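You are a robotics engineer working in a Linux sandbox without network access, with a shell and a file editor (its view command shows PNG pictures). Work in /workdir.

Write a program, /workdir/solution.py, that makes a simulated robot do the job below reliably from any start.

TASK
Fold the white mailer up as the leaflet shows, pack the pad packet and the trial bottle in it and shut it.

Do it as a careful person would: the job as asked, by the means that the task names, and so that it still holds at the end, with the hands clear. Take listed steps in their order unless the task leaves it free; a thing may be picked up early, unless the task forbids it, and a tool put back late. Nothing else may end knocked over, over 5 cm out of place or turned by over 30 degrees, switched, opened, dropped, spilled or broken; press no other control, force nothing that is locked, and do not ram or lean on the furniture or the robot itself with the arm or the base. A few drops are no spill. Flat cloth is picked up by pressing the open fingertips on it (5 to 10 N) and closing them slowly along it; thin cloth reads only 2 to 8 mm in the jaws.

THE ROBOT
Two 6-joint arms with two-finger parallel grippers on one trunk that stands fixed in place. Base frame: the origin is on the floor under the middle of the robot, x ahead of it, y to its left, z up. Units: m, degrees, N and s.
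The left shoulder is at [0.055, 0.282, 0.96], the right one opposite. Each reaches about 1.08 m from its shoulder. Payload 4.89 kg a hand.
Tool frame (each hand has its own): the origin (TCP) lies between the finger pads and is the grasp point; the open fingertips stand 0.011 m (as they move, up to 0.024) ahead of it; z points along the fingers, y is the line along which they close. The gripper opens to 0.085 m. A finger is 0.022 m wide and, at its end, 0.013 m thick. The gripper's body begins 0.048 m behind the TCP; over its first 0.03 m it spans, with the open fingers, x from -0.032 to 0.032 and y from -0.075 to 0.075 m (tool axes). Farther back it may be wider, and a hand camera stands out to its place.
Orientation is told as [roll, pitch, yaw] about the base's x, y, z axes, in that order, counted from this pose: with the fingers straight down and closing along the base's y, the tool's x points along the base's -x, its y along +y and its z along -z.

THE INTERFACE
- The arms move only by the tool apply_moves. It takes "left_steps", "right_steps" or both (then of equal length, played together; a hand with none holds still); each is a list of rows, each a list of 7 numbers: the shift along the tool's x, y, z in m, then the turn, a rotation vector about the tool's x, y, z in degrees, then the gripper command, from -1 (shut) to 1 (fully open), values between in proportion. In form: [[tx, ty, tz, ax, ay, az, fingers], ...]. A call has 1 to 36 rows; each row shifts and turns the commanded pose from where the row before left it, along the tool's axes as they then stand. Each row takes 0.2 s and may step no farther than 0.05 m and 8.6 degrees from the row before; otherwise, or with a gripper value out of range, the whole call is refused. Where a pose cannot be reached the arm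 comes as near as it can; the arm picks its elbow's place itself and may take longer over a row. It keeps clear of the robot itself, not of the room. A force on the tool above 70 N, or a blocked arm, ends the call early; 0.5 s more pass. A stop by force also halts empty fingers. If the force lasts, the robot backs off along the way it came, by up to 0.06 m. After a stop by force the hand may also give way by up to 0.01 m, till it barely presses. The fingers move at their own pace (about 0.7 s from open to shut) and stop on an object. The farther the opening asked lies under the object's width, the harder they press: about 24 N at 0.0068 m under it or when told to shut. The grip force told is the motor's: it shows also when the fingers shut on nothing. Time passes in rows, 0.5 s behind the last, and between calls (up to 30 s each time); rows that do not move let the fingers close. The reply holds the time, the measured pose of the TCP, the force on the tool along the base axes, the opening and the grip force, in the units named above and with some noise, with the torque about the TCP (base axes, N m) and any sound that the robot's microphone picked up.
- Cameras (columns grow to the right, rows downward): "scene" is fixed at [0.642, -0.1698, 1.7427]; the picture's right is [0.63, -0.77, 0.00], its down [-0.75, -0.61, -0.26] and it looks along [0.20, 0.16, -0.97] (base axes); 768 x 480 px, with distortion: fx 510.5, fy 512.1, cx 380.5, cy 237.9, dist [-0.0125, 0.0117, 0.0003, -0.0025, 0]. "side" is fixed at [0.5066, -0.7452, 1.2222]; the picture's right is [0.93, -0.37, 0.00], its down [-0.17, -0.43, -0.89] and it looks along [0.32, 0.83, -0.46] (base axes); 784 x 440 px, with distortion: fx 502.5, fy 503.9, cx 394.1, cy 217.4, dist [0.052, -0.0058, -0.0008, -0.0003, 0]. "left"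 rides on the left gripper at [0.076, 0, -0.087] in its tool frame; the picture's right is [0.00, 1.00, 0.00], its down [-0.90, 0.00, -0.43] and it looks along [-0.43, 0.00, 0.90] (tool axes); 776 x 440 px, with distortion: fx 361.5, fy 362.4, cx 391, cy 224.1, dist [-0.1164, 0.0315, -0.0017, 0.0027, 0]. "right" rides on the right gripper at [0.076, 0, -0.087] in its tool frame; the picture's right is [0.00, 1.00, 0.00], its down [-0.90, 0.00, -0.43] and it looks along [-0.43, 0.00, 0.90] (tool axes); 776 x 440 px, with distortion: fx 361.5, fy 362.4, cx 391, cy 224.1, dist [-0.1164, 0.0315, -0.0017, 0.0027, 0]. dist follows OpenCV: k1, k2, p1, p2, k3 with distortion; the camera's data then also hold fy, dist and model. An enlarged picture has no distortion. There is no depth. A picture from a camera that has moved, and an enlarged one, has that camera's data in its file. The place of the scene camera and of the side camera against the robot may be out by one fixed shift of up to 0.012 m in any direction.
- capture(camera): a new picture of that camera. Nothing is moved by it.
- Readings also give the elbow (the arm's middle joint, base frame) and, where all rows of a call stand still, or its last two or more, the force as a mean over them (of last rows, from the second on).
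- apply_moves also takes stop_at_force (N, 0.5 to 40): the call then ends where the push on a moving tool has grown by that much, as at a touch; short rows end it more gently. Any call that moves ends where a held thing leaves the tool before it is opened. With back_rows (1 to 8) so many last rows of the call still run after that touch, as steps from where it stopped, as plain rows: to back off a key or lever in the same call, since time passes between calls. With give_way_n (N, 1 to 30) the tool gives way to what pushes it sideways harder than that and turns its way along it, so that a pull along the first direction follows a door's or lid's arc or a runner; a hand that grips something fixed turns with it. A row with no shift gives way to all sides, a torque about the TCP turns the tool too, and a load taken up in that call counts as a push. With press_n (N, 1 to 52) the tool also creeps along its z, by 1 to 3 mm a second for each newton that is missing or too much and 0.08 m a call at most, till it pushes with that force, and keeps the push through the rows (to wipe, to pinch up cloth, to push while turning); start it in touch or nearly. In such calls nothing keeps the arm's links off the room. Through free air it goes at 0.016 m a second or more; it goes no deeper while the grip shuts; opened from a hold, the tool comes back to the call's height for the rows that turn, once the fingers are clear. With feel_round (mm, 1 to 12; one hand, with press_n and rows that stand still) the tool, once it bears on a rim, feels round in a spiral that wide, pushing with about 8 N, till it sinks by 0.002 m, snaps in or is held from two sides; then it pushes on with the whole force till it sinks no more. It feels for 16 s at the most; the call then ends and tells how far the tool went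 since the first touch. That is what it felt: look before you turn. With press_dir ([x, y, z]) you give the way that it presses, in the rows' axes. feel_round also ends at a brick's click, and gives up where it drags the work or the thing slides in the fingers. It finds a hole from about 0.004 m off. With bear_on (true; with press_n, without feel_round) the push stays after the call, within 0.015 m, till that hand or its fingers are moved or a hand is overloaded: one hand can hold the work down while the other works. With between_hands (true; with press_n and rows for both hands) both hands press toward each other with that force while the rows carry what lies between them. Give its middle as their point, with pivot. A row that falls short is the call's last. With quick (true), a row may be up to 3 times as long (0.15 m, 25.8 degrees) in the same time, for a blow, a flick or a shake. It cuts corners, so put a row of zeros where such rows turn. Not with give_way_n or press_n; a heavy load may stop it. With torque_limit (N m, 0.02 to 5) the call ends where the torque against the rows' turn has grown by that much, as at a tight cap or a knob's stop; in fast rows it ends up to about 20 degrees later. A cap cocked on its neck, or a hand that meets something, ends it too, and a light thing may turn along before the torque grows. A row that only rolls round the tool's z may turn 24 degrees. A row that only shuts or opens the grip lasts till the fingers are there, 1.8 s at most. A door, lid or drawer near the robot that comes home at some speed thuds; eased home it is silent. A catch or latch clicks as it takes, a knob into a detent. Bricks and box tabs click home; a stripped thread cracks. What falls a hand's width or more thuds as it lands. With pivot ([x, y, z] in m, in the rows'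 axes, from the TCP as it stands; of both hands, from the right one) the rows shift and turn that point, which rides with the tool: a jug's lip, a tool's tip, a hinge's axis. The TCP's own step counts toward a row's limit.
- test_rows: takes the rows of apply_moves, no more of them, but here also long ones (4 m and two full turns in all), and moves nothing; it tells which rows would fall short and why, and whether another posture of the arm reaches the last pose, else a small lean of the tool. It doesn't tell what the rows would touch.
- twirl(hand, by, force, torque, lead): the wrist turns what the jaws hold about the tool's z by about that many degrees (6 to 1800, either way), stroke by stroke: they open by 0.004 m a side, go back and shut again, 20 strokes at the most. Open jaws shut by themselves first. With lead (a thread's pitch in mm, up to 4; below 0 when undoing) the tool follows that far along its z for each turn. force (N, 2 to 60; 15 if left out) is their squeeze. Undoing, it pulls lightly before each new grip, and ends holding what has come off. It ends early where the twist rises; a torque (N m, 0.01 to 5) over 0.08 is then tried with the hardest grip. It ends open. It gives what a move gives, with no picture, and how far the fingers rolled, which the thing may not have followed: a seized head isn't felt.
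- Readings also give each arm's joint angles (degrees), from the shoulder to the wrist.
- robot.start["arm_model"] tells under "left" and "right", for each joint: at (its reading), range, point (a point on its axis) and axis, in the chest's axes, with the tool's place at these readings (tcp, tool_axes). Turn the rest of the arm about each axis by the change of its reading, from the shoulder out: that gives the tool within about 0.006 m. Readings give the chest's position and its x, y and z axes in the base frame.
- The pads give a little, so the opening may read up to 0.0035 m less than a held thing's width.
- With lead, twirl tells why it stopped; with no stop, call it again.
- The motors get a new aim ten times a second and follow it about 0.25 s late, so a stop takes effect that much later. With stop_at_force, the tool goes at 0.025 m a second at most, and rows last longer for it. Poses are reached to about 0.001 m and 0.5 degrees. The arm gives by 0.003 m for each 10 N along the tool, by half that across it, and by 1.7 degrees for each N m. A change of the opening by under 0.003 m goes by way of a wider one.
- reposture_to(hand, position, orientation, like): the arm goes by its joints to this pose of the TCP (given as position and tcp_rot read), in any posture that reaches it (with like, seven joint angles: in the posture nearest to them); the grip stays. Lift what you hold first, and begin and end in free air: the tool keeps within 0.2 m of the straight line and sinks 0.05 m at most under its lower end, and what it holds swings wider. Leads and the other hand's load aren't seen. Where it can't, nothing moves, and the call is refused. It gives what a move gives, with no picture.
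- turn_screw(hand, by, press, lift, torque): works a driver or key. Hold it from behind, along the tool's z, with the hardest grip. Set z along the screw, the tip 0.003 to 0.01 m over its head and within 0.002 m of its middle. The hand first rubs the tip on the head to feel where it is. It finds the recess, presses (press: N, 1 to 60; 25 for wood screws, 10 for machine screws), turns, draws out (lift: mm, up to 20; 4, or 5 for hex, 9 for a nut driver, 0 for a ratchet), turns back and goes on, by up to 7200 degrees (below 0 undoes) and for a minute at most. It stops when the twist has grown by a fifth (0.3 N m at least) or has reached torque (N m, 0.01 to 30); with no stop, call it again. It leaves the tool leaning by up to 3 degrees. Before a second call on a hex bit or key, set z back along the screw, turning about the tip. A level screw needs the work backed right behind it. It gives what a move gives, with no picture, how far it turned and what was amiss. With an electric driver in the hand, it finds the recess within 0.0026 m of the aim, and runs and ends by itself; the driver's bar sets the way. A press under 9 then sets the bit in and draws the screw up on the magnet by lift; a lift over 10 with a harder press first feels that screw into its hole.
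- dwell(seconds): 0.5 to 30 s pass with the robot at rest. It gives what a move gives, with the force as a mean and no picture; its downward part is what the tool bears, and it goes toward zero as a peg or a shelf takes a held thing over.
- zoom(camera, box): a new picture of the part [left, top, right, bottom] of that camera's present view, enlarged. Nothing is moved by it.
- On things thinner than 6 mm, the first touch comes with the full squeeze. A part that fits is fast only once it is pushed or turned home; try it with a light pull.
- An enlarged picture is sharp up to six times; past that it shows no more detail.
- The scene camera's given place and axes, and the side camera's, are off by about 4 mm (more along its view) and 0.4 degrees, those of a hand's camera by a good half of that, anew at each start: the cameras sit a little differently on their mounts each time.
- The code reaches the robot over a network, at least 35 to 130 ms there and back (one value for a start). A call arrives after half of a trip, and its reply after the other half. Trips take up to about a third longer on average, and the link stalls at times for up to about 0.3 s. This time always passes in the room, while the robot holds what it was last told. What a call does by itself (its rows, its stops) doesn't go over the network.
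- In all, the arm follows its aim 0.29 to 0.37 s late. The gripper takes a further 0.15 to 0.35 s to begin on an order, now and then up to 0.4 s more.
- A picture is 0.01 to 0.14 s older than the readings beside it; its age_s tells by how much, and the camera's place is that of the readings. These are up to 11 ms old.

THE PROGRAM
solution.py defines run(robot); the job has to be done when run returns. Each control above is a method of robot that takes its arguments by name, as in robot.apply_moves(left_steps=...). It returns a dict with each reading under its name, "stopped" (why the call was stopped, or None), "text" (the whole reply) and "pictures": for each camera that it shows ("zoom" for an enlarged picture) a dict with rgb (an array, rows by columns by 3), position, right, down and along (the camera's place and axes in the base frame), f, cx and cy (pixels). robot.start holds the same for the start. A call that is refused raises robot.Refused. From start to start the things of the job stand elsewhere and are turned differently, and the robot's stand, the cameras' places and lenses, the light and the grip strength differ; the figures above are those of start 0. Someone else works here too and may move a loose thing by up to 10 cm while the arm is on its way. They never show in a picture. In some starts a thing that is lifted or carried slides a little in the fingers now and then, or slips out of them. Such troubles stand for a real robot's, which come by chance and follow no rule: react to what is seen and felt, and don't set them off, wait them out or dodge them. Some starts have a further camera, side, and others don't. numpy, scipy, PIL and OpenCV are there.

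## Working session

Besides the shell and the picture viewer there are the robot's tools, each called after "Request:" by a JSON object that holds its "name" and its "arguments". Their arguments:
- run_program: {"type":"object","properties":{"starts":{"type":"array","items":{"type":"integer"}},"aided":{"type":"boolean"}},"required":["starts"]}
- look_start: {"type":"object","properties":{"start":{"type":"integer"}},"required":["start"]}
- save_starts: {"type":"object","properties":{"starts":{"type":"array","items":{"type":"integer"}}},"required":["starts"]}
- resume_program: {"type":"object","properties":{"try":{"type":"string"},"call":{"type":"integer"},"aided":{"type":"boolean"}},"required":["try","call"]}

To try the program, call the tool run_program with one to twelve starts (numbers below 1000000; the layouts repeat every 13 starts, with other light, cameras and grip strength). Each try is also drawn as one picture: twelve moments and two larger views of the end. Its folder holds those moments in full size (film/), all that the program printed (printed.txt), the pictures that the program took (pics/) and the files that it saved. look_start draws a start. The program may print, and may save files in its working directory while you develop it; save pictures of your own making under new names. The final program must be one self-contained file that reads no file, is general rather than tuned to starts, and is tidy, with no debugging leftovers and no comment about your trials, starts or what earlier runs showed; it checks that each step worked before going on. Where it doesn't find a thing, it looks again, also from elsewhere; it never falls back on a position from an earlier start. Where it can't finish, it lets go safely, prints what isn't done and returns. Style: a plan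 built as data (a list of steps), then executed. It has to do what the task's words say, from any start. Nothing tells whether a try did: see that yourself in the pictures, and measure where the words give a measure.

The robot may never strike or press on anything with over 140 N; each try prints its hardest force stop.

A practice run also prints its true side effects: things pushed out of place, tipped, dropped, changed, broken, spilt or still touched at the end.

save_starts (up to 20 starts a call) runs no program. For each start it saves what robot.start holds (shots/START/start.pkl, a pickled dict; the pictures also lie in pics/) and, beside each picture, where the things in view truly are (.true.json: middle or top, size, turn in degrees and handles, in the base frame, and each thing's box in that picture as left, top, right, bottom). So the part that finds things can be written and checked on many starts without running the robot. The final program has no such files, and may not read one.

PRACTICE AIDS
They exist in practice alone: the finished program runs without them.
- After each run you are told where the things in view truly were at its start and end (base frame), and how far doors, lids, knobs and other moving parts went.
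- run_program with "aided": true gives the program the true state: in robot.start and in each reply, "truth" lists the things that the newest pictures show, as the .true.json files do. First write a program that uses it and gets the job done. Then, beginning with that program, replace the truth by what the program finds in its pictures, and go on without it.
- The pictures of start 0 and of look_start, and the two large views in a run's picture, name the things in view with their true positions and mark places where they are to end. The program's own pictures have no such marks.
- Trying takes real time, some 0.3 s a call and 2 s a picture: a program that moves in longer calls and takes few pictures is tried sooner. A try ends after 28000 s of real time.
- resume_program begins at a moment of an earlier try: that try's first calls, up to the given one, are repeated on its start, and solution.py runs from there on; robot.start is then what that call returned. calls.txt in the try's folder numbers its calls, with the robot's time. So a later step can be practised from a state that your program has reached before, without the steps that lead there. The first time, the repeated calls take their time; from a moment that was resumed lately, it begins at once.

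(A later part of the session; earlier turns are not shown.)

Request:
{"name": "run_program", "arguments": {"starts": [3000,3001,3002,3003,3004,3005,3006,3007,3008,3009,3010,3011], "aided": false}}

```text
start 3000: the program ran to its end; ended at 642 s after 353 calls; force stops 0; side effects: none; picture: runs/070_start3000/film.png
truly, at the start (base frame, m): white mailer middle [0.854, -0.094, 0.741], turned 80.0 degrees; pad packet middle [0.965, 0.397, 0.749], turned 87.0 degrees; white mailer inside top [0.85, -0.094, 0.742], turned 80.0 degrees; trial bottle middle [0.8, -0.43, 0.75], turned 179.0 degrees; white mailer left lid wing middle [0.669, -0.166, 0.741], turned to 0.0 degrees (shut 90.0, open 0.0); white mailer left inner wall middle [0.823, -0.278, 0.741], turned to 0.0 degrees (shut 90.0, open 0.0); white mailer left back ear middle [0.753, -0.186, 0.741], turned to 0.0 degrees (shut 90.0, open 0.0); white mailer left wall top middle [0.828, -0.245, 0.741], turned to 0.0 degrees (shut 90.0, open 0.0); white mailer left outer wall middle [0.834, -0.211, 0.741], turned to -0.0 degrees (shut 90.0, open 0.0); white mailer lid middle [0.687, -0.066, 0.741], turned to -0.0 degrees (shut 90.0, open 0.0); white mailer tuck flap middle [0.607, -0.052, 0.741], turned to -0.0 degrees (shut 90.0, open 0.0); white mailer back wall middle [0.77, -0.08, 0.741], turned to -0.0 degrees (shut 90.0, open 0.0); white mailer left front ear middle [0.919, -0.214, 0.741], turned to -0.0 degrees (shut 90.0, open 0.0)
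truly, at the end (base frame, m): white mailer middle [0.768, 0.004, 0.741], turned -92.0 degrees; pad packet middle [0.77, 0.035, 0.751], turned -2.0 degrees; white mailer inside top [0.772, 0.003, 0.742], turned -92.0 degrees; trial bottle middle [0.769, -0.036, 0.752], turned 175.0 degrees
truly, parts that move: white mailer left lid wing turns from 90 (shut) to 0 (open) degrees: 0 at the start, 0 to 108.5 on the way, 88.7 at the end; white mailer left inner wall turns from 90 (shut) to 0 (open) degrees: 0 at the start, 0 to 105.7 on the way, 90.4 at the end; white mailer left back ear turns from 90 (shut) to 0 (open) degrees: 0 at the start, 0 to 158.6 on the way, 89.5 at the end; white mailer left wall top turns from 90 (shut) to 0 (open) degrees: 0 at the start, 0 to 103.1 on the way, 89.3 at the end; white mailer left outer wall turns from 90 (shut) to 0 (open) degrees: -0 at the start, -0.1 to 90.4 on the way, 89.6 at the end; white mailer lid turns from 90 (shut) to 0 (open) degrees: -0 at the start, -0.7 to 90.6 on the way, 90.6 at the end; white mailer tuck flap turns from 90 (shut) to 0 (open) degrees: -0 at the start, -0 to 116.5 on the way, 89 at the end; white mailer back wall turns from 90 (shut) to 0 (open) degrees: -0 at the start, -0.1 to 145.7 on the way, 91 at the end
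The mailer is folded, packed and shut.

start 3001: the program ran to its end; ended at 622 s after 341 calls; force stops 0; side effects: none; picture: runs/070_start3001/film.png
truly, at the start (base frame, m): white mailer middle [0.741, 0.019, 0.741], turned -62.0 degrees; pad packet middle [0.691, 0.314, 0.749], turned 68.0 degrees; white mailer inside top [0.745, 0.02, 0.742], turned -62.0 degrees; trial bottle middle [0.739, -0.337, 0.75], turned -176.0 degrees; white mailer left inner wall middle [0.653, 0.183, 0.741], turned to 0.0 degrees (shut 90.0, open 0.0); white mailer left wall top middle [0.669, 0.153, 0.741], turned to 0.0 degrees (shut 90.0, open 0.0); white mailer left outer wall middle [0.685, 0.123, 0.741], turned to -0.0 degrees (shut 90.0, open 0.0); white mailer left back ear middle [0.765, 0.152, 0.741], turned to 0.0 degrees (shut 90.0, open 0.0); white mailer left lid wing middle [0.844, 0.189, 0.741], turned to 0.0 degrees (shut 90.0, open 0.0); white mailer right front ear middle [0.718, -0.115, 0.741], turned to -0.0 degrees (shut 90.0, open 0.0); white mailer left front ear middle [0.617, 0.073, 0.741], turned to -0.0 degrees (shut 90.0, open 0.0); white mailer right inner wall middle [0.829, -0.146, 0.741], turned to 0.0 degrees (shut 90.0, open 0.0); white mailer right wall top middle [0.813, -0.116, 0.741], turned to 0.0 degrees (shut 90.0, open 0.0); white mailer right outer wall middle [0.797, -0.086, 0.741], turned to -0.0 degrees (shut 90.0, open 0.0); white mailer front wall middle [0.666, -0.022, 0.741], turned to 0.0 degrees (shut 90.0, open 0.0); white mailer back wall middle [0.817, 0.059, 0.741], turned to -0.0 degrees (shut 90.0, open 0.0)
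truly, at the end (base frame, m): white mailer middle [0.684, 0.006, 0.741], turned -93.0 degrees; pad packet middle [0.686, 0.04, 0.751], turned -2.0 degrees; white mailer inside top [0.688, 0.006, 0.742], turned -93.0 degrees; trial bottle middle [0.682, -0.034, 0.752], turned 176.0 degrees
truly, parts that move: white mailer left inner wall turns from 90 (shut) to 0 (open) degrees: 0 at the start, 0 to 106.1 on the way, 91.9 at the end; white mailer left wall top turns from 90 (shut) to 0 (open) degrees: 0 at the start, 0 to 104.1 on the way, 87.8 at the end; white mailer left outer wall turns from 90 (shut) to 0 (open) degrees: -0 at the start, -0 to 90.4 on the way, 89.6 at the end; white mailer left back ear turns from 90 (shut) to 0 (open) degrees: 0 at the start, 0 to 162.4 on the way, 89.5 at the end; white mailer left lid wing turns from 90 (shut) to 0 (open) degrees: 0 at the start, 0 to 105.4 on the way, 88.7 at the end; white mailer right front ear turns from 90 (shut) to 0 (open) degrees: -0 at the start, -0 to 163.6 on the way, 89.5 at the end; white mailer left front ear turns from 90 (shut) to 0 (open) degrees: -0 at the start, -0 to 157 on the way, 89.5 at the end; white mailer right inner wall turns from 90 (shut) to 0 (open) degrees: 0 at the start, 0 to 104.8 on the way, 91 at the end
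The mailer is folded, packed and shut.

start 3002: the program ran to its end; ended at 629 s after 337 calls; force stops 0; side effects: none; picture: runs/070_start3002/film.png
truly, at the start (base frame, m): white mailer middle [0.801, -0.044, 0.741], turned -2.0 degrees; pad packet middle [0.707, 0.446, 0.749], turned 67.0 degrees; white mailer inside top [0.801, -0.04, 0.742], turned -2.0 degrees; trial bottle middle [0.753, -0.217, 0.75], turned -82.0 degrees; white mailer left lid wing middle [0.707, 0.131, 0.741], turned to 0.0 degrees (shut 90.0, open 0.0); white mailer left back ear middle [0.698, 0.044, 0.741], turned to 0.0 degrees (shut 90.0, open 0.0); white mailer tuck flap middle [0.811, 0.207, 0.741], turned to -0.0 degrees (shut 90.0, open 0.0); white mailer lid middle [0.808, 0.126, 0.741], turned to -0.0 degrees (shut 90.0, open 0.0); white mailer left front ear middle [0.691, -0.123, 0.741], turned to -0.0 degrees (shut 90.0, open 0.0); white mailer left inner wall middle [0.615, -0.036, 0.741], turned to -0.0 degrees (shut 90.0, open 0.0); white mailer left wall top middle [0.649, -0.037, 0.741], turned to -0.0 degrees (shut 90.0, open 0.0); white mailer left outer wall middle [0.683, -0.039, 0.741], turned to -0.0 degrees (shut 90.0, open 0.0); white mailer back wall middle [0.804, 0.042, 0.741], turned to -0.0 degrees (shut 90.0, open 0.0); white mailer front wall middle [0.798, -0.129, 0.741], turned to 0.0 degrees (shut 90.0, open 0.0); white mailer right lid wing middle [0.909, 0.123, 0.741], turned to 0.0 degrees (shut 90.0, open 0.0)
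truly, at the end (base frame, m): white mailer middle [0.683, 0.002, 0.741], turned -93.0 degrees; pad packet middle [0.685, 0.035, 0.751], turned -3.0 degrees; white mailer inside top [0.687, 0.002, 0.742], turned -93.0 degrees; trial bottle middle [0.684, -0.037, 0.752], turned -3.0 degrees
truly, parts that move: white mailer left lid wing turns from 90 (shut) to 0 (open) degrees: 0 at the start, 0 to 105.2 on the way, 88.7 at the end; white mailer left back ear turns from 90 (shut) to 0 (open) degrees: 0 at the start, 0 to 160.2 on the way, 89.5 at the end; white mailer tuck flap turns from 90 (shut) to 0 (open) degrees: -0 at the start, -0 to 115.8 on the way, 88.2 at the end; white mailer lid turns from 90 (shut) to 0 (open) degrees: -0 at the start, -0.7 to 91.2 on the way, 91.2 at the end; white mailer left front ear turns from 90 (shut) to 0 (open) degrees: -0 at the start, -0 to 163.7 on the way, 89.5 at the end; white mailer left inner wall turns from 90 (shut) to 0 (open) degrees: -0 at the start, -0 to 106.7 on the way, 91.5 at the end; white mailer left wall top turns from 90 (shut) to 0 (open) degrees: -0 at the start, -0 to 103.6 on the way, 88.2 at the end; white mailer left outer wall turns from 90 (shut) to 0 (open) degrees: -0 at the start, -0 to 90.4 on the way, 89.6 at the end
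The mailer is folded, packed and shut.

start 3003: the program ran to its end; ended at 176 s after 106 calls; force stops 0; side effects: none; picture: runs/070_start3003/film.png
truly, at the start (base frame, m): white mailer middle [0.729, -0.036, 0.741], turned -55.0 degrees; pad packet middle [0.858, 0.331, 0.749], turned 96.0 degrees; white mailer inside top [0.732, -0.034, 0.742], turned -55.0 degrees; trial bottle middle [0.777, -0.315, 0.75], turned 146.0 degrees; white mailer right front ear middle [0.721, -0.172, 0.741], turned to -0.0 degrees (shut 90.0, open 0.0); white mailer right inner wall middle [0.835, -0.189, 0.741], turned to 0.0 degrees (shut 90.0, open 0.0); white mailer right wall top middle [0.815, -0.162, 0.741], turned to 0.0 degrees (shut 90.0, open 0.0); white mailer right outer wall middle [0.796, -0.133, 0.741], turned to -0.0 degrees (shut 90.0, open 0.0); white mailer front wall middle [0.659, -0.085, 0.741], turned to 0.0 degrees (shut 90.0, open 0.0); white mailer right back ear middle [0.859, -0.077, 0.741], turned to 0.0 degrees (shut 90.0, open 0.0); white mailer left front ear middle [0.599, 0.004, 0.741], turned to -0.0 degrees (shut 90.0, open 0.0); white mailer back wall middle [0.799, 0.012, 0.741], turned to -0.0 degrees (shut 90.0, open 0.0); white mailer right lid wing middle [0.927, -0.023, 0.741], turned to 0.0 degrees (shut 90.0, open 0.0); white mailer left outer wall middle [0.662, 0.061, 0.741], turned to -0.0 degrees (shut 90.0, open 0.0)
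truly, at the end (base frame, m): white mailer middle [0.684, -0.015, 0.781], turned -90.0 degrees; pad packet middle [0.857, 0.381, 0.749], turned -180.0 degrees; white mailer inside top [0.687, -0.015, 0.779], turned -90.0 degrees; trial bottle middle [0.775, -0.381, 0.75], turned 180.0 degrees; white mailer right front ear middle [0.649, -0.122, 0.852], turned to 0.0 degrees (shut 90.0, open 0.0); white mailer right inner wall middle [0.685, -0.201, 0.782], turned to -0.0 degrees (shut 90.0, open 0.0); white mailer left front ear middle [0.648, 0.092, 0.852], turned to 0.1 degrees (shut 90.0, open 0.0); white mailer left inner wall middle [0.684, 0.171, 0.782], turned to -0.0 degrees (shut 90.0, open 0.0); white mailer right wall top middle [0.685, -0.168, 0.782], turned to 0.4 degrees (shut 90.0, open 0.0)
truly, parts that move: white mailer right front ear turns from 90 (shut) to 0 (open) degrees: -0 at the start, -0 to 0.1 on the way, 0 at the end; white mailer right inner wall turns from 90 (shut) to 0 (open) degrees: 0 at the start, 0 to 0 on the way, -0 at the end; white mailer right wall top turns from 90 (shut) to 0 (open) degrees: 0 at the start, 0 to 0.5 on the way, 0.4 at the end; white mailer right outer wall turns from 90 (shut) to 0 (open) degrees: -0 at the start, -0.9 to 0.9 on the way, 0.6 at the end; white mailer front wall turns from 90 (shut) to 0 (open) degrees: 0 at the start, -27.1 to 75.2 on the way, 41.3 at the end; white mailer right back ear turns from 90 (shut) to 0 (open) degrees: 0 at the start, 0 to 1.3 on the way, 1.1 at the end; white mailer left front ear turns from 90 (shut) to 0 (open) degrees: -0 at the start, -0 to 0.1 on the way, 0.1 at the end; white mailer back wall turns from 90 (shut) to 0 (open) degrees: -0 at the start, -0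 to 110.1 on the way, 49.3 at the end
Could not raise the front and back walls: the back wall does not stand.
Not done: raise the front and back walls; fold the left back ear in; fold the left front ear in; draw the box to the table's edge; fold and lock the left side wall; change hands; fold the right back ear in; fold the right front ear in; fold and lock the right side wall; stand the box on the table; pack the pad packet; pack the trial bottle; stand the box square; steady the box at the right; crease the left wing; let go of the right wall; steady the box at the left; crease the right wing; take hold of the lid; let go of the left wall; tuck the wings in; crease the flap; let go of the lid; set the right wing square; tuck the flap in; press the lid shut; take the hands away

start 3004: the program ran to its end; ended at 623 s after 335 calls; force stops 0; side effects: none; picture: runs/070_start3004/film.png
truly, at the start (base frame, m): white mailer middle [0.768, -0.103, 0.741], turned -130.0 degrees; pad packet middle [0.708, 0.136, 0.749], turned 163.0 degrees; white mailer inside top [0.771, -0.106, 0.742], turned -130.0 degrees; trial bottle middle [0.752, -0.415, 0.75], turned -88.0 degrees; white mailer right inner wall middle [0.648, -0.246, 0.741], turned to 0.0 degrees (shut 90.0, open 0.0); white mailer right wall top middle [0.67, -0.22, 0.741], turned to 0.0 degrees (shut 90.0, open 0.0); white mailer right back ear middle [0.763, -0.239, 0.741], turned to 0.0 degrees (shut 90.0, open 0.0); white mailer right lid wing middle [0.833, -0.291, 0.741], turned to 0.0 degrees (shut 90.0, open 0.0); white mailer right outer wall middle [0.692, -0.194, 0.741], turned to -0.0 degrees (shut 90.0, open 0.0); white mailer left front ear middle [0.772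, 0.033, 0.741], turned to -0.0 degrees (shut 90.0, open 0.0); white mailer front wall middle [0.702, -0.049, 0.741], turned to 0.0 degrees (shut 90.0, open 0.0); white mailer right front ear middle [0.635, -0.131, 0.741], turned to -0.0 degrees (shut 90.0, open 0.0); white mailer back wall middle [0.833, -0.158, 0.741], turned to -0.0 degrees (shut 90.0, open 0.0); white mailer lid middle [0.898, -0.212, 0.741], turned to -0.0 degrees (shut 90.0, open 0.0)
truly, at the end (base frame, m): white mailer middle [0.686, 0.003, 0.741], turned -92.0 degrees; pad packet middle [0.686, 0.039, 0.751], turned 178.0 degrees; white mailer inside top [0.69, 0.003, 0.742], turned -92.0 degrees; trial bottle middle [0.686, -0.035, 0.752], turned -1.0 degrees
truly, parts that move: white mailer right inner wall turns from 90 (shut) to 0 (open) degrees: 0 at the start, 0 to 104.4 on the way, 91.7 at the end; white mailer right wall top turns from 90 (shut) to 0 (open) degrees: 0 at the start, -0.1 to 103.6 on the way, 87.6 at the end; white mailer right back ear turns from 90 (shut) to 0 (open) degrees: 0 at the start, -4 to 159.6 on the way, 89.5 at the end; white mailer right lid wing turns from 90 (shut) to 0 (open) degrees: 0 at the start, 0 to 172 on the way, 89.1 at the end; white mailer right outer wall turns from 90 (shut) to 0 (open) degrees: -0 at the start, -2 to 90.4 on the way, 89.6 at the end; white mailer left front ear turns from 90 (shut) to 0 (open) degrees: -0 at the start, -0 to 160.6 on the way, 89.5 at the end; white mailer front wall turns from 90 (shut) to 0 (open) degrees: 0 at the start, -70.4 to 90 on the way, 87.8 at the end; white mailer right front ear turns from 90 (shut) to 0 (open) degrees: -0 at the start, -0 to 164 on the way, 89.5 at the end
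The mailer is folded, packed and shut.

start 3005: the program ran to its end; ended at 621 s after 332 calls; force stops 0; side effects: none; picture: runs/070_start3005/film.png
truly, at the start (base frame, m): white mailer middle [0.828, -0.017, 0.741], turned 51.0 degrees; pad packet middle [0.726, 0.37, 0.749], turned -160.0 degrees; white mailer inside top [0.825, -0.014, 0.742], turned 51.0 degrees; trial bottle middle [0.857, -0.351, 0.75], turned 33.0 degrees; white mailer tuck flap middle [0.633, 0.142, 0.741], turned to -0.0 degrees (shut 90.0, open 0.0); white mailer lid middle [0.696, 0.091, 0.741], turned to -0.0 degrees (shut 90.0, open 0.0); white mailer right lid wing middle [0.759, 0.17, 0.741], turned to 0.0 degrees (shut 90.0, open 0.0); white mailer left lid wing middle [0.631, 0.012, 0.741], turned to 0.0 degrees (shut 90.0, open 0.0); white mailer back wall middle [0.761, 0.037, 0.741], turned to -0.0 degrees (shut 90.0, open 0.0)
truly, at the end (base frame, m): white mailer middle [0.683, -0.003, 0.741], turned -92.0 degrees; pad packet middle [0.684, 0.03, 0.751], turned 178.0 degrees; white mailer inside top [0.687, -0.004, 0.742], turned -92.0 degrees; trial bottle middle [0.681, -0.038, 0.752], turned -3.0 degrees
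truly, parts that move: white mailer tuck flap turns from 90 (shut) to 0 (open) degrees: -0 at the start, -0 to 114.8 on the way, 87.9 at the end; white mailer lid turns from 90 (shut) to 0 (open) degrees: -0 at the start, -1.2 to 91.5 on the way, 91.5 at the end; white mailer right lid wing turns from 90 (shut) to 0 (open) degrees: 0 at the start, 0 to 172 on the way, 89.1 at the end; white mailer left lid wing turns from 90 (shut) to 0 (open) degrees: 0 at the start, 0 to 106.5 on the way, 88.7 at the end; white mailer back wall turns from 90 (shut) to 0 (open) degrees: -0 at the start, -0.1 to 145.9 on the way, 89.5 at the end; white mailer left inner wall turns from 90 (shut) to 0 (open) degrees: 0 at the start, -0.1 to 105.3 on the way, 91.6 at the end; white mailer left wall top turns from 90 (shut) to 0 (open) degrees: 0 at the start, 0 to 103.3 on the way, 88.2 at the end; white mailer left outer wall turns from 90 (shut) to 0 (open) degrees: -0 at the start, -0 to 90.4 on the way, 89.6 at the end
The mailer is folded, packed and shut.

start 3006: the program ran to its end; ended at 607 s after 337 calls; force stops 0; side effects: none; picture: runs/070_start3006/film.png
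truly, at the start (base frame, m): white mailer middle [0.757, -0.059, 0.741], turned -69.0 degrees; pad packet middle [0.81, 0.25, 0.749], turned -168.0 degrees; white mailer inside top [0.76, -0.057, 0.742], turned -69.0 degrees; trial bottle middle [0.771, -0.324, 0.75], turned -167.0 degrees; white mailer left inner wall middle [0.691, 0.115, 0.741], turned to 0.0 degrees (shut 90.0, open 0.0); white mailer left wall top middle [0.703, 0.084, 0.741], turned to 0.0 degrees (shut 90.0, open 0.0); white mailer left outer wall middle [0.715, 0.052, 0.741], turned to -0.0 degrees (shut 90.0, open 0.0); white mailer right front ear middle [0.716, -0.189, 0.741], turned to -0.0 degrees (shut 90.0, open 0.0); white mailer left back ear middle [0.797, 0.071, 0.741], turned to 0.0 degrees (shut 90.0, open 0.0); white mailer left front ear middle [0.64, 0.012, 0.741], turned to -0.0 degrees (shut 90.0, open 0.0); white mailer right inner wall middle [0.823, -0.233, 0.741], turned to 0.0 degrees (shut 90.0, open 0.0); white mailer right wall top middle [0.811, -0.201, 0.741], turned to 0.0 degrees (shut 90.0, open 0.0); white mailer left lid wing middle [0.88, 0.097, 0.741], turned to 0.0 degrees (shut 90.0, open 0.0); white mailer right outer wall middle [0.798, -0.169, 0.741], turned to -0.0 degrees (shut 90.0, open 0.0); white mailer front wall middle [0.677, -0.089, 0.741], turned to 0.0 degrees (shut 90.0, open 0.0); white mailer back wall middle [0.837, -0.028, 0.741], turned to -0.0 degrees (shut 90.0, open 0.0)
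truly, at the end (base frame, m): white mailer middle [0.683, -0.002, 0.741], turned -90.0 degrees; pad packet middle [0.685, 0.031, 0.751], turned 179.0 degrees; white mailer inside top [0.687, -0.002, 0.742], turned -90.0 degrees; trial bottle middle [0.682, -0.041, 0.752], turned 176.0 degrees
truly, parts that move: white mailer left inner wall turns from 90 (shut) to 0 (open) degrees: 0 at the start, 0 to 105.5 on the way, 91.1 at the end; white mailer left wall top turns from 90 (shut) to 0 (open) degrees: 0 at the start, 0 to 102.1 on the way, 88.6 at the end; white mailer left outer wall turns from 90 (shut) to 0 (open) degrees: -0 at the start, -0 to 90.4 on the way, 89.6 at the end; white mailer right front ear turns from 90 (shut) to 0 (open) degrees: -0 at the start, -0 to 167.6 on the way, 89.5 at the end; white mailer left back ear turns from 90 (shut) to 0 (open) degrees: 0 at the start, 0 to 159.5 on the way, 89.5 at the end; white mailer left front ear turns from 90 (shut) to 0 (open) degrees: -0 at the start, -0 to 165.9 on the way, 89.5 at the end; white mailer right inner wall turns from 90 (shut) to 0 (open) degrees: 0 at the start, -0.1 to 105.4 on the way, 91.8 at the end; white mailer right wall top turns from 90 (shut) to 0 (open) degrees: 0 at the start, 0 to 99.8 on the way, 87.5 at the end
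The mailer is folded, packed and shut.

start 3007: the program ran to its end; ended at 641 s after 338 calls; force stops 0; side effects: none; picture: runs/070_start3007/film.png
truly, at the start (base frame, m): white mailer middle [0.749, 0.106, 0.741], turned -92.0 degrees; pad packet middle [0.916, 0.352, 0.749], turned -1.0 degrees; white mailer inside top [0.753, 0.106, 0.742], turned -92.0 degrees; trial bottle middle [0.661, -0.228, 0.75], turned -73.0 degrees; white mailer right front ear middle [0.662, 0.002, 0.741], turned to -0.0 degrees (shut 90.0, open 0.0); white mailer left front ear middle [0.668, 0.216, 0.741], turned to -0.0 degrees (shut 90.0, open 0.0); white mailer right inner wall middle [0.743, -0.08, 0.741], turned to 0.0 degrees (shut 90.0, open 0.0); white mailer left inner wall middle [0.755, 0.292, 0.741], turned to 0.0 degrees (shut 90.0, open 0.0); white mailer left wall top middle [0.754, 0.259, 0.741], turned to 0.0 degrees (shut 90.0, open 0.0); white mailer right wall top middle [0.744, -0.046, 0.741], turned to 0.0 degrees (shut 90.0, open 0.0); white mailer left outer wall middle [0.753, 0.224, 0.741], turned to -0.0 degrees (shut 90.0, open 0.0); white mailer right outer wall middle [0.745, -0.012, 0.741], turned to -0.0 degrees (shut 90.0, open 0.0); white mailer front wall middle [0.664, 0.109, 0.741], turned to 0.0 degrees (shut 90.0, open 0.0); white mailer left back ear middle [0.836, 0.211, 0.741], turned to 0.0 degrees (shut 90.0, open 0.0); white mailer right back ear middle [0.829, -0.003, 0.741], turned to 0.0 degrees (shut 90.0, open 0.0); white mailer back wall middle [0.834, 0.104, 0.741], turned to -0.0 degrees (shut 90.0, open 0.0)
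truly, at the end (base frame, m): white mailer middle [0.689, 0.007, 0.741], turned -92.0 degrees; pad packet middle [0.69, 0.042, 0.751], turned -2.0 degrees; white mailer inside top [0.693, 0.007, 0.742], turned -92.0 degrees; trial bottle middle [0.688, -0.031, 0.752], turned -2.0 degrees
truly, parts that move: white mailer right front ear turns from 90 (shut) to 0 (open) degrees: -0 at the start, -0 to 167.9 on the way, 89.5 at the end; white mailer left front ear turns from 90 (shut) to 0 (open) degrees: -0 at the start, -0 to 160.2 on the way, 89.5 at the end; white mailer right inner wall turns from 90 (shut) to 0 (open) degrees: 0 at the start, 0 to 105.1 on the way, 90.8 at the end; white mailer left inner wall turns from 90 (shut) to 0 (open) degrees: 0 at the start, 0 to 106 on the way, 90.9 at the end; white mailer left wall top turns from 90 (shut) to 0 (open) degrees: 0 at the start, 0 to 103.7 on the way, 88.8 at the end; white mailer right wall top turns from 90 (shut) to 0 (open) degrees: 0 at the start, 0 to 103.5 on the way, 88.6 at the end; white mailer left outer wall turns from 90 (shut) to 0 (open) degrees: -0 at the start, -0 to 90.4 on the way, 89.6 at the end; white mailer right outer wall turns from 90 (shut) to 0 (open) degrees: -0 at the start, -2.7 to 90.4 on the way, 89.6 at the end
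The mailer is folded, packed and shut.

start 3008: the program ran to its end; ended at 631 s after 347 calls; force stops 0; side effects: none; picture: runs/070_start3008/film.png
truly, at the start (base frame, m): white mailer middle [0.802, -0.09, 0.741], turned 42.0 degrees; pad packet middle [0.775, 0.238, 0.749], turned -36.0 degrees; white mailer inside top [0.799, -0.087, 0.742], turned 42.0 degrees; trial bottle middle [0.985, -0.239, 0.75], turned -35.0 degrees; white mailer tuck flap middle [0.635, 0.098, 0.741], turned to -0.0 degrees (shut 90.0, open 0.0); white mailer left inner wall middle [0.663, -0.213, 0.741], turned to -0.0 degrees (shut 90.0, open 0.0); white mailer left wall top middle [0.688, -0.191, 0.741], turned to -0.0 degrees (shut 90.0, open 0.0); white mailer lid middle [0.689, 0.037, 0.741], turned to -0.0 degrees (shut 90.0, open 0.0); white mailer right lid wing middle [0.764, 0.105, 0.741], turned to 0.0 degrees (shut 90.0, open 0.0); white mailer left outer wall middle [0.714, -0.168, 0.741], turned to -0.0 degrees (shut 90.0, open 0.0); white mailer left lid wing middle [0.613, -0.03, 0.741], turned to 0.0 degrees (shut 90.0, open 0.0); white mailer left back ear middle [0.666, -0.098, 0.741], turned to 0.0 degrees (shut 90.0, open 0.0); white mailer left front ear middle [0.778, -0.223, 0.741], turned to -0.0 degrees (shut 90.0, open 0.0); white mailer back wall middle [0.745, -0.026, 0.741], turned to -0.0 degrees (shut 90.0, open 0.0); white mailer right back ear middle [0.826, 0.044, 0.741], turned to 0.0 degrees (shut 90.0, open 0.0)
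truly, at the end (base frame, m): white mailer middle [0.729, 0.001, 0.741], turned -91.0 degrees; pad packet middle [0.731, 0.038, 0.751], turned 0.0 degrees; white mailer inside top [0.733, 0.001, 0.742], turned -91.0 degrees; trial bottle middle [0.728, -0.034, 0.752], turned 0.0 degrees
truly, parts that move: white mailer tuck flap turns from 90 (shut) to 0 (open) degrees: -0 at the start, -0 to 117.7 on the way, 88.5 at the end; white mailer left inner wall turns from 90 (shut) to 0 (open) degrees: -0 at the start, -0 to 105.5 on the way, 91.4 at the end; white mailer left wall top turns from 90 (shut) to 0 (open) degrees: -0 at the start, -0 to 100.9 on the way, 88.3 at the end; white mailer lid turns from 90 (shut) to 0 (open) degrees: -0 at the start, -0.7 to 91 on the way, 91 at the end; white mailer right lid wing turns from 90 (shut) to 0 (open) degrees: 0 at the start, 0 to 172 on the way, 89.3 at the end; white mailer left outer wall turns from 90 (shut) to 0 (open) degrees: -0 at the start, -0.1 to 90.4 on the way, 89.6 at the end; white mailer left lid wing turns from 90 (shut) to 0 (open) degrees: 0 at the start, 0 to 102 on the way, 88.7 at the end; white mailer left back ear turns from 90 (shut) to 0 (open) degrees: 0 at the start, 0 to 159.6 on the way, 89.5 at the end
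The mailer is folded, packed and shut.

start 3009: the program ran to its end; ended at 580 s after 325 calls; force stops 0; side effects: none; picture: runs/070_start3009/film.png
truly, at the start (base frame, m): white mailer middle [0.787, 0.079, 0.741], turned -67.0 degrees; pad packet middle [0.725, 0.424, 0.749], turned 166.0 degrees; white mailer inside top [0.791, 0.08, 0.742], turned -67.0 degrees; trial bottle middle [0.794, -0.194, 0.75], turned -30.0 degrees; white mailer left inner wall middle [0.714, 0.25, 0.741], turned to 0.0 degrees (shut 90.0, open 0.0); white mailer left wall top middle [0.727, 0.219, 0.741], turned to 0.0 degrees (shut 90.0, open 0.0); white mailer right front ear middle [0.753, -0.053, 0.741], turned to -0.0 degrees (shut 90.0, open 0.0); white mailer left front ear middle [0.668, 0.144, 0.741], turned to -0.0 degrees (shut 90.0, open 0.0); white mailer left outer wall middle [0.741, 0.187, 0.741], turned to -0.0 degrees (shut 90.0, open 0.0); white mailer front wall middle [0.709, 0.045, 0.741], turned to 0.0 degrees (shut 90.0, open 0.0); white mailer left back ear middle [0.822, 0.21, 0.741], turned to 0.0 degrees (shut 90.0, open 0.0)
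truly, at the end (base frame, m): white mailer middle [0.686, -0.001, 0.741], turned -91.0 degrees; pad packet middle [0.688, 0.032, 0.751], turned -180.0 degrees; white mailer inside top [0.69, -0.001, 0.742], turned -91.0 degrees; trial bottle middle [0.686, -0.04, 0.752], turned -1.0 degrees
truly, parts that move: white mailer left inner wall turns from 90 (shut) to 0 (open) degrees: 0 at the start, 0 to 106.9 on the way, 91.7 at the end; white mailer left wall top turns from 90 (shut) to 0 (open) degrees: 0 at the start, 0 to 103.4 on the way, 88.1 at the end; white mailer right front ear turns from 90 (shut) to 0 (open) degrees: -0 at the start, -0 to 159.1 on the way, 89.5 at the end; white mailer left front ear turns from 90 (shut) to 0 (open) degrees: -0 at the start, -0 to 166.1 on the way, 89.5 at the end; white mailer left outer wall turns from 90 (shut) to 0 (open) degrees: -0 at the start, -0 to 90.4 on the way, 89.6 at the end; white mailer front wall turns from 90 (shut) to 0 (open) degrees: 0 at the start, -71.1 to 90.7 on the way, 88.7 at the end; white mailer left back ear turns from 90 (shut) to 0 (open) degrees: 0 at the start, 0 to 161.2 on the way, 89.5 at the end; white mailer right inner wall turns from 90 (shut) to 0 (open) degrees: 0 at the start, 0 to 106.6 on the way, 91.4 at the end
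The mailer is folded, packed and shut.

start 3010: the program ran to its end; ended at 607 s after 335 calls; force stops 0; side effects: none; picture: runs/070_start3010/film.png
truly, at the start (base frame, m): white mailer middle [0.73, -0.014, 0.741], turned -75.0 degrees; pad packet middle [0.825, 0.251, 0.749], turned -54.0 degrees; white mailer inside top [0.734, -0.013, 0.742], turned -75.0 degrees; trial bottle middle [0.737, -0.278, 0.75], turned 171.0 degrees; white mailer right inner wall middle [0.78, -0.193, 0.741], turned to 0.0 degrees (shut 90.0, open 0.0); white mailer left inner wall middle [0.681, 0.165, 0.741], turned to 0.0 degrees (shut 90.0, open 0.0); white mailer right wall top middle [0.771, -0.161, 0.741], turned to 0.0 degrees (shut 90.0, open 0.0); white mailer right front ear middle [0.678, -0.139, 0.741], turned to -0.0 degrees (shut 90.0, open 0.0); white mailer left wall top middle [0.69, 0.133, 0.741], turned to 0.0 degrees (shut 90.0, open 0.0); white mailer right outer wall middle [0.762, -0.128, 0.741], turned to -0.0 degrees (shut 90.0, open 0.0); white mailer left outer wall middle [0.699, 0.1, 0.741], turned to -0.0 degrees (shut 90.0, open 0.0); white mailer left front ear middle [0.621, 0.067, 0.741], turned to -0.0 degrees (shut 90.0, open 0.0); white mailer left back ear middle [0.783, 0.112, 0.741], turned to 0.0 degrees (shut 90.0, open 0.0); white mailer right back ear middle [0.84, -0.095, 0.741], turned to 0.0 degrees (shut 90.0, open 0.0); white mailer front wall middle [0.648, -0.037, 0.741], turned to 0.0 degrees (shut 90.0, open 0.0); white mailer left lid wing middle [0.868, 0.129, 0.741], turned to 0.0 degrees (shut 90.0, open 0.0)
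truly, at the end (base frame, m): white mailer middle [0.682, 0.0, 0.741], turned -90.0 degrees; pad packet middle [0.683, 0.033, 0.751], turned 1.0 degrees; white mailer inside top [0.686, 0.0, 0.742], turned -90.0 degrees; trial bottle middle [0.681, -0.039, 0.752], turned 178.0 degrees
truly, parts that move: white mailer right inner wall turns from 90 (shut) to 0 (open) degrees: 0 at the start, 0 to 106 on the way, 90.9 at the end; white mailer left inner wall turns from 90 (shut) to 0 (open) degrees: 0 at the start, 0 to 105 on the way, 90.9 at the end; white mailer right wall top turns from 90 (shut) to 0 (open) degrees: 0 at the start, 0 to 103.2 on the way, 88.5 at the end; white mailer right front ear turns from 90 (shut) to 0 (open) degrees: -0 at the start, -0 to 162.7 on the way, 89.5 at the end; white mailer left wall top turns from 90 (shut) to 0 (open) degrees: 0 at the start, 0 to 103.5 on the way, 88.8 at the end; white mailer right outer wall turns from 90 (shut) to 0 (open) degrees: -0 at the start, -2 to 90.4 on the way, 89.6 at the end; white mailer left outer wall turns from 90 (shut) to 0 (open) degrees: -0 at the start, -0 to 90.4 on the way, 89.6 at the end; white mailer left front ear turns from 90 (shut) to 0 (open) degrees: -0 at the start, -0 to 164.7 on the way, 89.5 at the end
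The mailer is folded, packed and shut.

start 3011: the program ran to its end; ended at 593 s after 327 calls; force stops 0; side effects: none; picture: runs/070_start3011/film.png
truly, at the start (base frame, m): white mailer middle [0.748, -0.064, 0.741], turned -50.0 degrees; pad packet middle [0.856, 0.282, 0.749], turned 23.0 degrees; white mailer inside top [0.751, -0.062, 0.742], turned -50.0 degrees; trial bottle middle [0.78, -0.389, 0.75], turned -33.0 degrees; white mailer left lid wing middle [0.815, 0.123, 0.741], turned to 0.0 degrees (shut 90.0, open 0.0); white mailer left inner wall middle [0.629, 0.079, 0.741], turned to 0.0 degrees (shut 90.0, open 0.0); white mailer left back ear middle [0.744, 0.072, 0.741], turned to 0.0 degrees (shut 90.0, open 0.0); white mailer left wall top middle [0.651, 0.053, 0.741], turned to 0.0 degrees (shut 90.0, open 0.0); white mailer right front ear middle [0.751, -0.2, 0.741], turned to -0.0 degrees (shut 90.0, open 0.0); white mailer left outer wall middle [0.673, 0.027, 0.741], turned to -0.0 degrees (shut 90.0, open 0.0); white mailer front wall middle [0.682, -0.118, 0.741], turned to 0.0 degrees (shut 90.0, open 0.0); white mailer lid middle [0.879, 0.044, 0.741], turned to -0.0 degrees (shut 90.0, open 0.0); white mailer back wall middle [0.814, -0.01, 0.741], turned to -0.0 degrees (shut 90.0, open 0.0); white mailer tuck flap middle [0.941, 0.096, 0.741], turned to -0.0 degrees (shut 90.0, open 0.0); white mailer left front ear middle [0.615, -0.035, 0.741], turned to -0.0 degrees (shut 90.0, open 0.0); white mailer right wall top middle [0.845, -0.182, 0.741], turned to 0.0 degrees (shut 90.0, open 0.0)
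truly, at the end (base frame, m): white mailer middle [0.681, 0.001, 0.741], turned -90.0 degrees; pad packet middle [0.681, 0.035, 0.751], turned 0.0 degrees; white mailer inside top [0.685, 0.001, 0.742], turned -90.0 degrees; trial bottle middle [0.68, -0.04, 0.752], turned 0.0 degrees
truly, parts that move: white mailer left lid wing turns from 90 (shut) to 0 (open) degrees: 0 at the start, 0 to 105.4 on the way, 88.7 at the end; white mailer left inner wall turns from 90 (shut) to 0 (open) degrees: 0 at the start, 0 to 105 on the way, 91.2 at the end; white mailer left back ear turns from 90 (shut) to 0 (open) degrees: 0 at the start, 0 to 160.1 on the way, 89.5 at the end; white mailer left wall top turns from 90 (shut) to 0 (open) degrees: 0 at the start, 0 to 103.1 on the way, 88.5 at the end; white mailer right front ear turns from 90 (shut) to 0 (open) degrees: -0 at the start, -0 to 162.5 on the way, 89.5 at the end; white mailer left outer wall turns from 90 (shut) to 0 (open) degrees: -0 at the start, -0 to 90.4 on the way, 89.6 at the end; white mailer front wall turns from 90 (shut) to 0 (open) degrees: 0 at the start, -73.4 to 89.9 on the way, 87.5 at the end; white mailer lid turns from 90 (shut) to 0 (open) degrees: -0 at the start, -0.9 to 90 on the way, 90 at the end
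The mailer is folded, packed and shut.
```

View /workdir/runs/070_start3003/film.png

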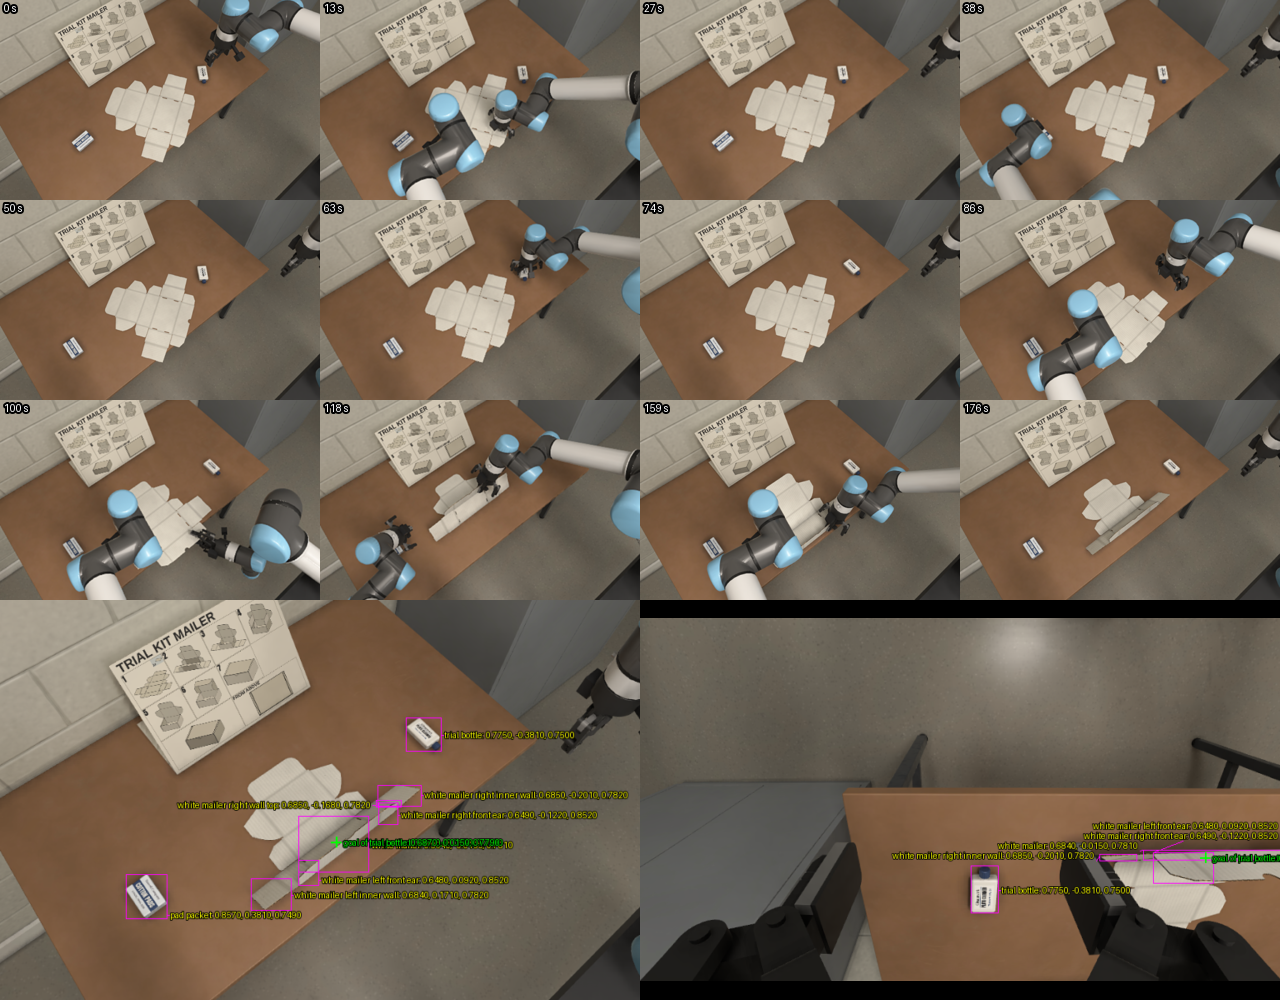

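```bash
cd /workdir; ls runs/070_start3003 runs/070_start3003/pics | head -100; tail -45 runs/070_start3003/calls.txt | cut -c1-260; cat src/e_poses.py
```

```text
runs/070_start3003:
calls.txt
film
film.png
pics
printed.txt
solution.py

runs/070_start3003/pics:
000_left.json
000_left.png
000_right.json
000_right.png
000_scene.json
000_scene.png
000_side.json
000_side.png
002_scene.json
002_scene.png
003_left.json
003_left.png
004_right.json
004_right.png
006_scene.json
006_scene.png
007_left.json
007_left.png
008_right.json
008_right.png
014_left.json
014_left.png
015_right.json
015_right.png
018_left.json
018_left.png
019_right.json
019_right.png
020_scene.json
020_scene.png
022_left.json
022_left.png
023_right.json
023_right.png
026_scene.json
026_scene.png
027_left.json
027_left.png
028_right.json
028_right.png
030_left.json
030_left.png
044_scene.json
044_scene.png
045_left.json
045_left.png
046_right.json
046_right.png
048_scene.json
048_scene.png
049_left.json
049_left.png
050_right.json
050_right.png
052_right.json
052_right.png
065_scene.json
065_scene.png
066_left.json
066_left.png
067_right.json
067_right.png
069_scene.json
069_scene.png
070_left.json
070_left.png
071_right.json
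071_right.png
078_scene.json
078_scene.png
079_left.json
079_left.png
080_right.json
080_right.png
087_scene.json
087_scene.png
088_left.json
088_left.png
089_right.json
089_right.png
095_scene.json
095_scene.png
096_left.json
096_left.png
111_scene.json
111_scene.png
112_left.json
112_left.png
122_scene.json
122_scene.png
123_left.json
62 79.6 s apply_moves
63 80.9 s apply_moves
64 83.6 s apply_moves
65 84.7 s apply_moves
66 86.3 s apply_moves
67 86.4 s capture
68 86.5 s capture
69 86.6 s capture
70 89.1 s apply_moves
71 90.4 s apply_moves
72 91.7 s apply_moves
73 92.8 s apply_moves
74 94.5 s apply_moves
75 94.6 s capture
76 94.7 s capture
77 94.8 s capture
78 98.4 s apply_moves
79 99.8 s apply_moves
80 102.1 s apply_moves
81 103.0 s apply_moves
82 103.1 s capture
83 103.2 s capture
84 105.8 s apply_moves
85 106.9 s apply_moves
86 111.8 s apply_moves
87 114.8 s apply_moves
88 117.9 s apply_moves
89 148.5 s dwell
90 155.5 s apply_moves
91 156.6 s dwell
92 157.4 s apply_moves
93 159.3 s apply_moves
94 159.4 s capture
95 159.5 s capture
96 162.3 s apply_moves
97 164.2 s apply_moves
98 165.1 s apply_moves
99 166.9 s apply_moves
100 168.8 s apply_moves
101 170.3 s apply_moves
102 172.0 s apply_moves
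103 175.5 s apply_moves
104 175.6 s capture
105 175.7 s capture
106 175.8 s capture
# ---------------------------------------------------------------- poses at the mailer

RIDGE = 6.5
LID_RESTING, LID_HALFWAY, LID_AJAR = 52, 45, 24
FLAP_UNDER = 118
CORNER = 56


def outward(hand):
    return SIDE[hand], 0, 0


def watch_pose(box, hand, v=0):
    """Above and beside the mailer, from where the hand's camera shows all of it."""
    return box.pose((SIDE[hand] * 185, v, 245), camera=outward(hand), width=FULL_OPENING)


def front_wall_pose(box, hand, roll=0, elevation=90, u=52):
    """Pinching the front wall, with the base rolled up about its back crease."""
    s = SIDE[hand]
    crease = vec(s * u, HALF_DEPTH * (1 - 2 * cos(roll)), CARD / 2 + 2 * HALF_DEPTH * sin(roll))
    wall = vec(0, -cos(elevation), sin(elevation))
    return box.pose(crease + 30 * wall, -wall * cos(20) - vec(s * sin(20), 0, 0), outward(hand))


def back_ear_pose(box, hand, angle):
    """A fingertip low behind a back ear folded by angle, the hand leaning clear of the lid."""
    def by_angle(*values):
        return np.interp(angle, (0, 60, 100, 160), values)

    s, twist = SIDE[hand], by_angle(0, 25, 70, 90)
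    ear, behind = vec(s * cos(angle), -sin(angle), 0), vec(s * sin(angle), cos(angle), 0)
    tip = (vec(s * FRONT_HALF, HALF_DEPTH, by_angle(16, 14, 10, 7))
           + by_angle(40, 38, 35, 33) * ear + by_angle(14, 14, 13, 12) * behind)
    along = -s * by_angle(0.85, 0.8, 0.45, 0.2), by_angle(0, 0.05, 0.25, 0.36), -1
    return box.pose(tip, along, (s * cos(twist), -sin(twist), 0))


def front_ear_pose(box, hand, angle):
    """A fingertip behind a front ear folded by angle, its leading corner near the ear's end."""
    s, lever = SIDE[hand], np.interp(angle, (0, 80), (50, 33))
    ear, behind = vec(s * cos(angle), sin(angle), 0), vec(s * sin(angle), -cos(angle), 0)
    room = CARD / 2 + 11 * abs(behind[1]) + 13 * abs(behind[0])
    return box.pose(vec(s * FRONT_HALF, -HALF_DEPTH, 22) + lever * ear + room * behind, (-s * 0.15, 0, -1))


def standing_lid_pose(box, hand, angle, u):
    """A fingertip behind the wing of a lid that stands in line with the back wall at angle."""
    s = SIDE[hand]
    return box.pose((s * u, HALF_DEPTH + 125 * cos(angle) + 9, 125 * sin(angle)), (-s * 1.2, -0.1, -1), outward(hand))


def inner_finger_pose(box, hand, u, z, lean, width, v=-4, pitch=0):
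    """At a side wall, by the tip of the finger nearer the middle; the hand leans outward."""
    s = SIDE[hand]
    across = vec(s * cos(lean), 0, -sin(lean))
    return box.pose(vec(s * u, v, z) + across * width / 2, (-s * sin(lean), pitch, -cos(lean)), width=width)


def outer_finger_pose(box, hand, z, lean, width):
    """At a side wall, with the outer finger's tip on the upright wall's face."""
    return inner_finger_pose(box, hand, 86.3 - width * cos(lean), z + width * sin(lean), lean, width)


def astride_pose(box, hand, u, z, lean):
    """At a side wall: the inner fingertip at u and z, the outer one keeping the wall upright."""
    return inner_finger_pose(box, hand, u, z, lean, (86.3 - u) / cos(lean))


def backing_pose(box, hand):
    """The back of a fingertip against the back wall, near its corner."""
    s = SIDE[hand]
    return box.pose((s * (CORNER + 6), HALF_DEPTH + 12.5, 51), (-s * 1.2, -0.24, -1), outward(hand))


class Lid:
    """The lid raised by angle from shut, on a back wall that is folded up by wall."""

    def __init__(self, box, angle, wall):
        self.box, self.angle = box, angle
        self.hinge = vec(0, HALF_DEPTH + WALL_HEIGHT * cos(wall), CARD / 2 + WALL_HEIGHT * sin(wall))
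        self.along, self.inward = vec(0, -cos(angle), sin(angle)), vec(0, -sin(angle), -cos(angle))

    def point(self, u, along, inward=0):
        return self.hinge + vec(u, 0, 0) + along * self.along + inward * self.inward

    def wing_pose(self, hand, fold, lever=38, along=64):
        """A fingertip on the outside of a wing folded by that angle."""
        s = SIDE[hand]
        wing = vec(s * cos(fold), 0, 0) + sin(fold) * self.inward
        outside = vec(s * sin(fold), 0, 0) - cos(fold) * self.inward
        room = CARD / 2 + np.interp(fold, (0, 45, 90, 130), (13, 7, 2, 5))
        tip = self.point(s * LID_HALF, along) + lever * wing + room * outside - 6 * UP
        return self.box.pose(tip, (-s * cos(20), 0, -sin(20)), UP)

    def pinch_pose(self, hand, width=5.5, u=56, along=55, gap=0):
        """The jaws round the lid's side, one pad at gap from its outer face."""
        side = vec(*outward(hand))
        across = sin(3) * side + cos(3) * self.inward
        fingers = cos(35) * (sin(3) * self.inward - cos(3) * side) - sin(35) * self.along
        tip = self.point(SIDE[hand] * u, along, -CARD / 2 - gap) + across * width / 2
        return self.box.pose(tip, fingers, self.along, width)

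    def flap_pose(self, hand, fold):
        """A fingertip's rounded corner on the outside of the flap folded by that angle."""
        slope, lean = self.angle - fold, np.interp(fold, (0, 40), (0, 30))
        flap, outside = vec(0, -cos(slope), sin(slope)), vec(0, sin(slope), cos(slope))
        tip = self.point(SIDE[hand] * 10, LID_DEPTH) + 30 * flap + (5 + CARD / 2) * outside
        return self.box.pose(tip, (0, sin(lean), -cos(lean)), offset=(np.interp(fold, (0, 40), (6, -6)), 0, -5))

    def press_point(self, hand):
        return self.point(-SIDE[hand] * CORNER, LID_DEPTH - 30, -CARD / 2)

    def ridge_pose(self, hand, fold):
        """The fingertips astride the crease between lid and flap, near its far corner, with the flap
        folded by that angle. The rear one stays off the lid where the hand would have to lean back."""
        u, slope, lever = -SIDE[hand] * CORNER, self.angle - fold, np.interp(fold, (90, FLAP_UNDER), (45, 31))
        flap, outside = vec(0, -cos(slope), sin(slope)), vec(0, sin(slope), cos(slope))
        front = self.point(u, LID_DEPTH) + lever * flap + CARD / 2 * outside
        rear = self.press_point(hand)
        rear[2] = max(rear[2], front[2] + 10)
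        return self.box.pose((front + rear) / 2, np.cross(rear - front, (1, 0, 0)), outward(hand),
                             np.linalg.norm(rear - front))

    def press_pose(self, hand, width=68):
        """The rear fingertip on the lid, the other one out in front of the box."""
        tip = self.press_point(hand) - vec(0, cos(28), sin(28)) * width / 2
        return self.box.pose(tip, (0, sin(28), -cos(28)), outward(hand), width)
```

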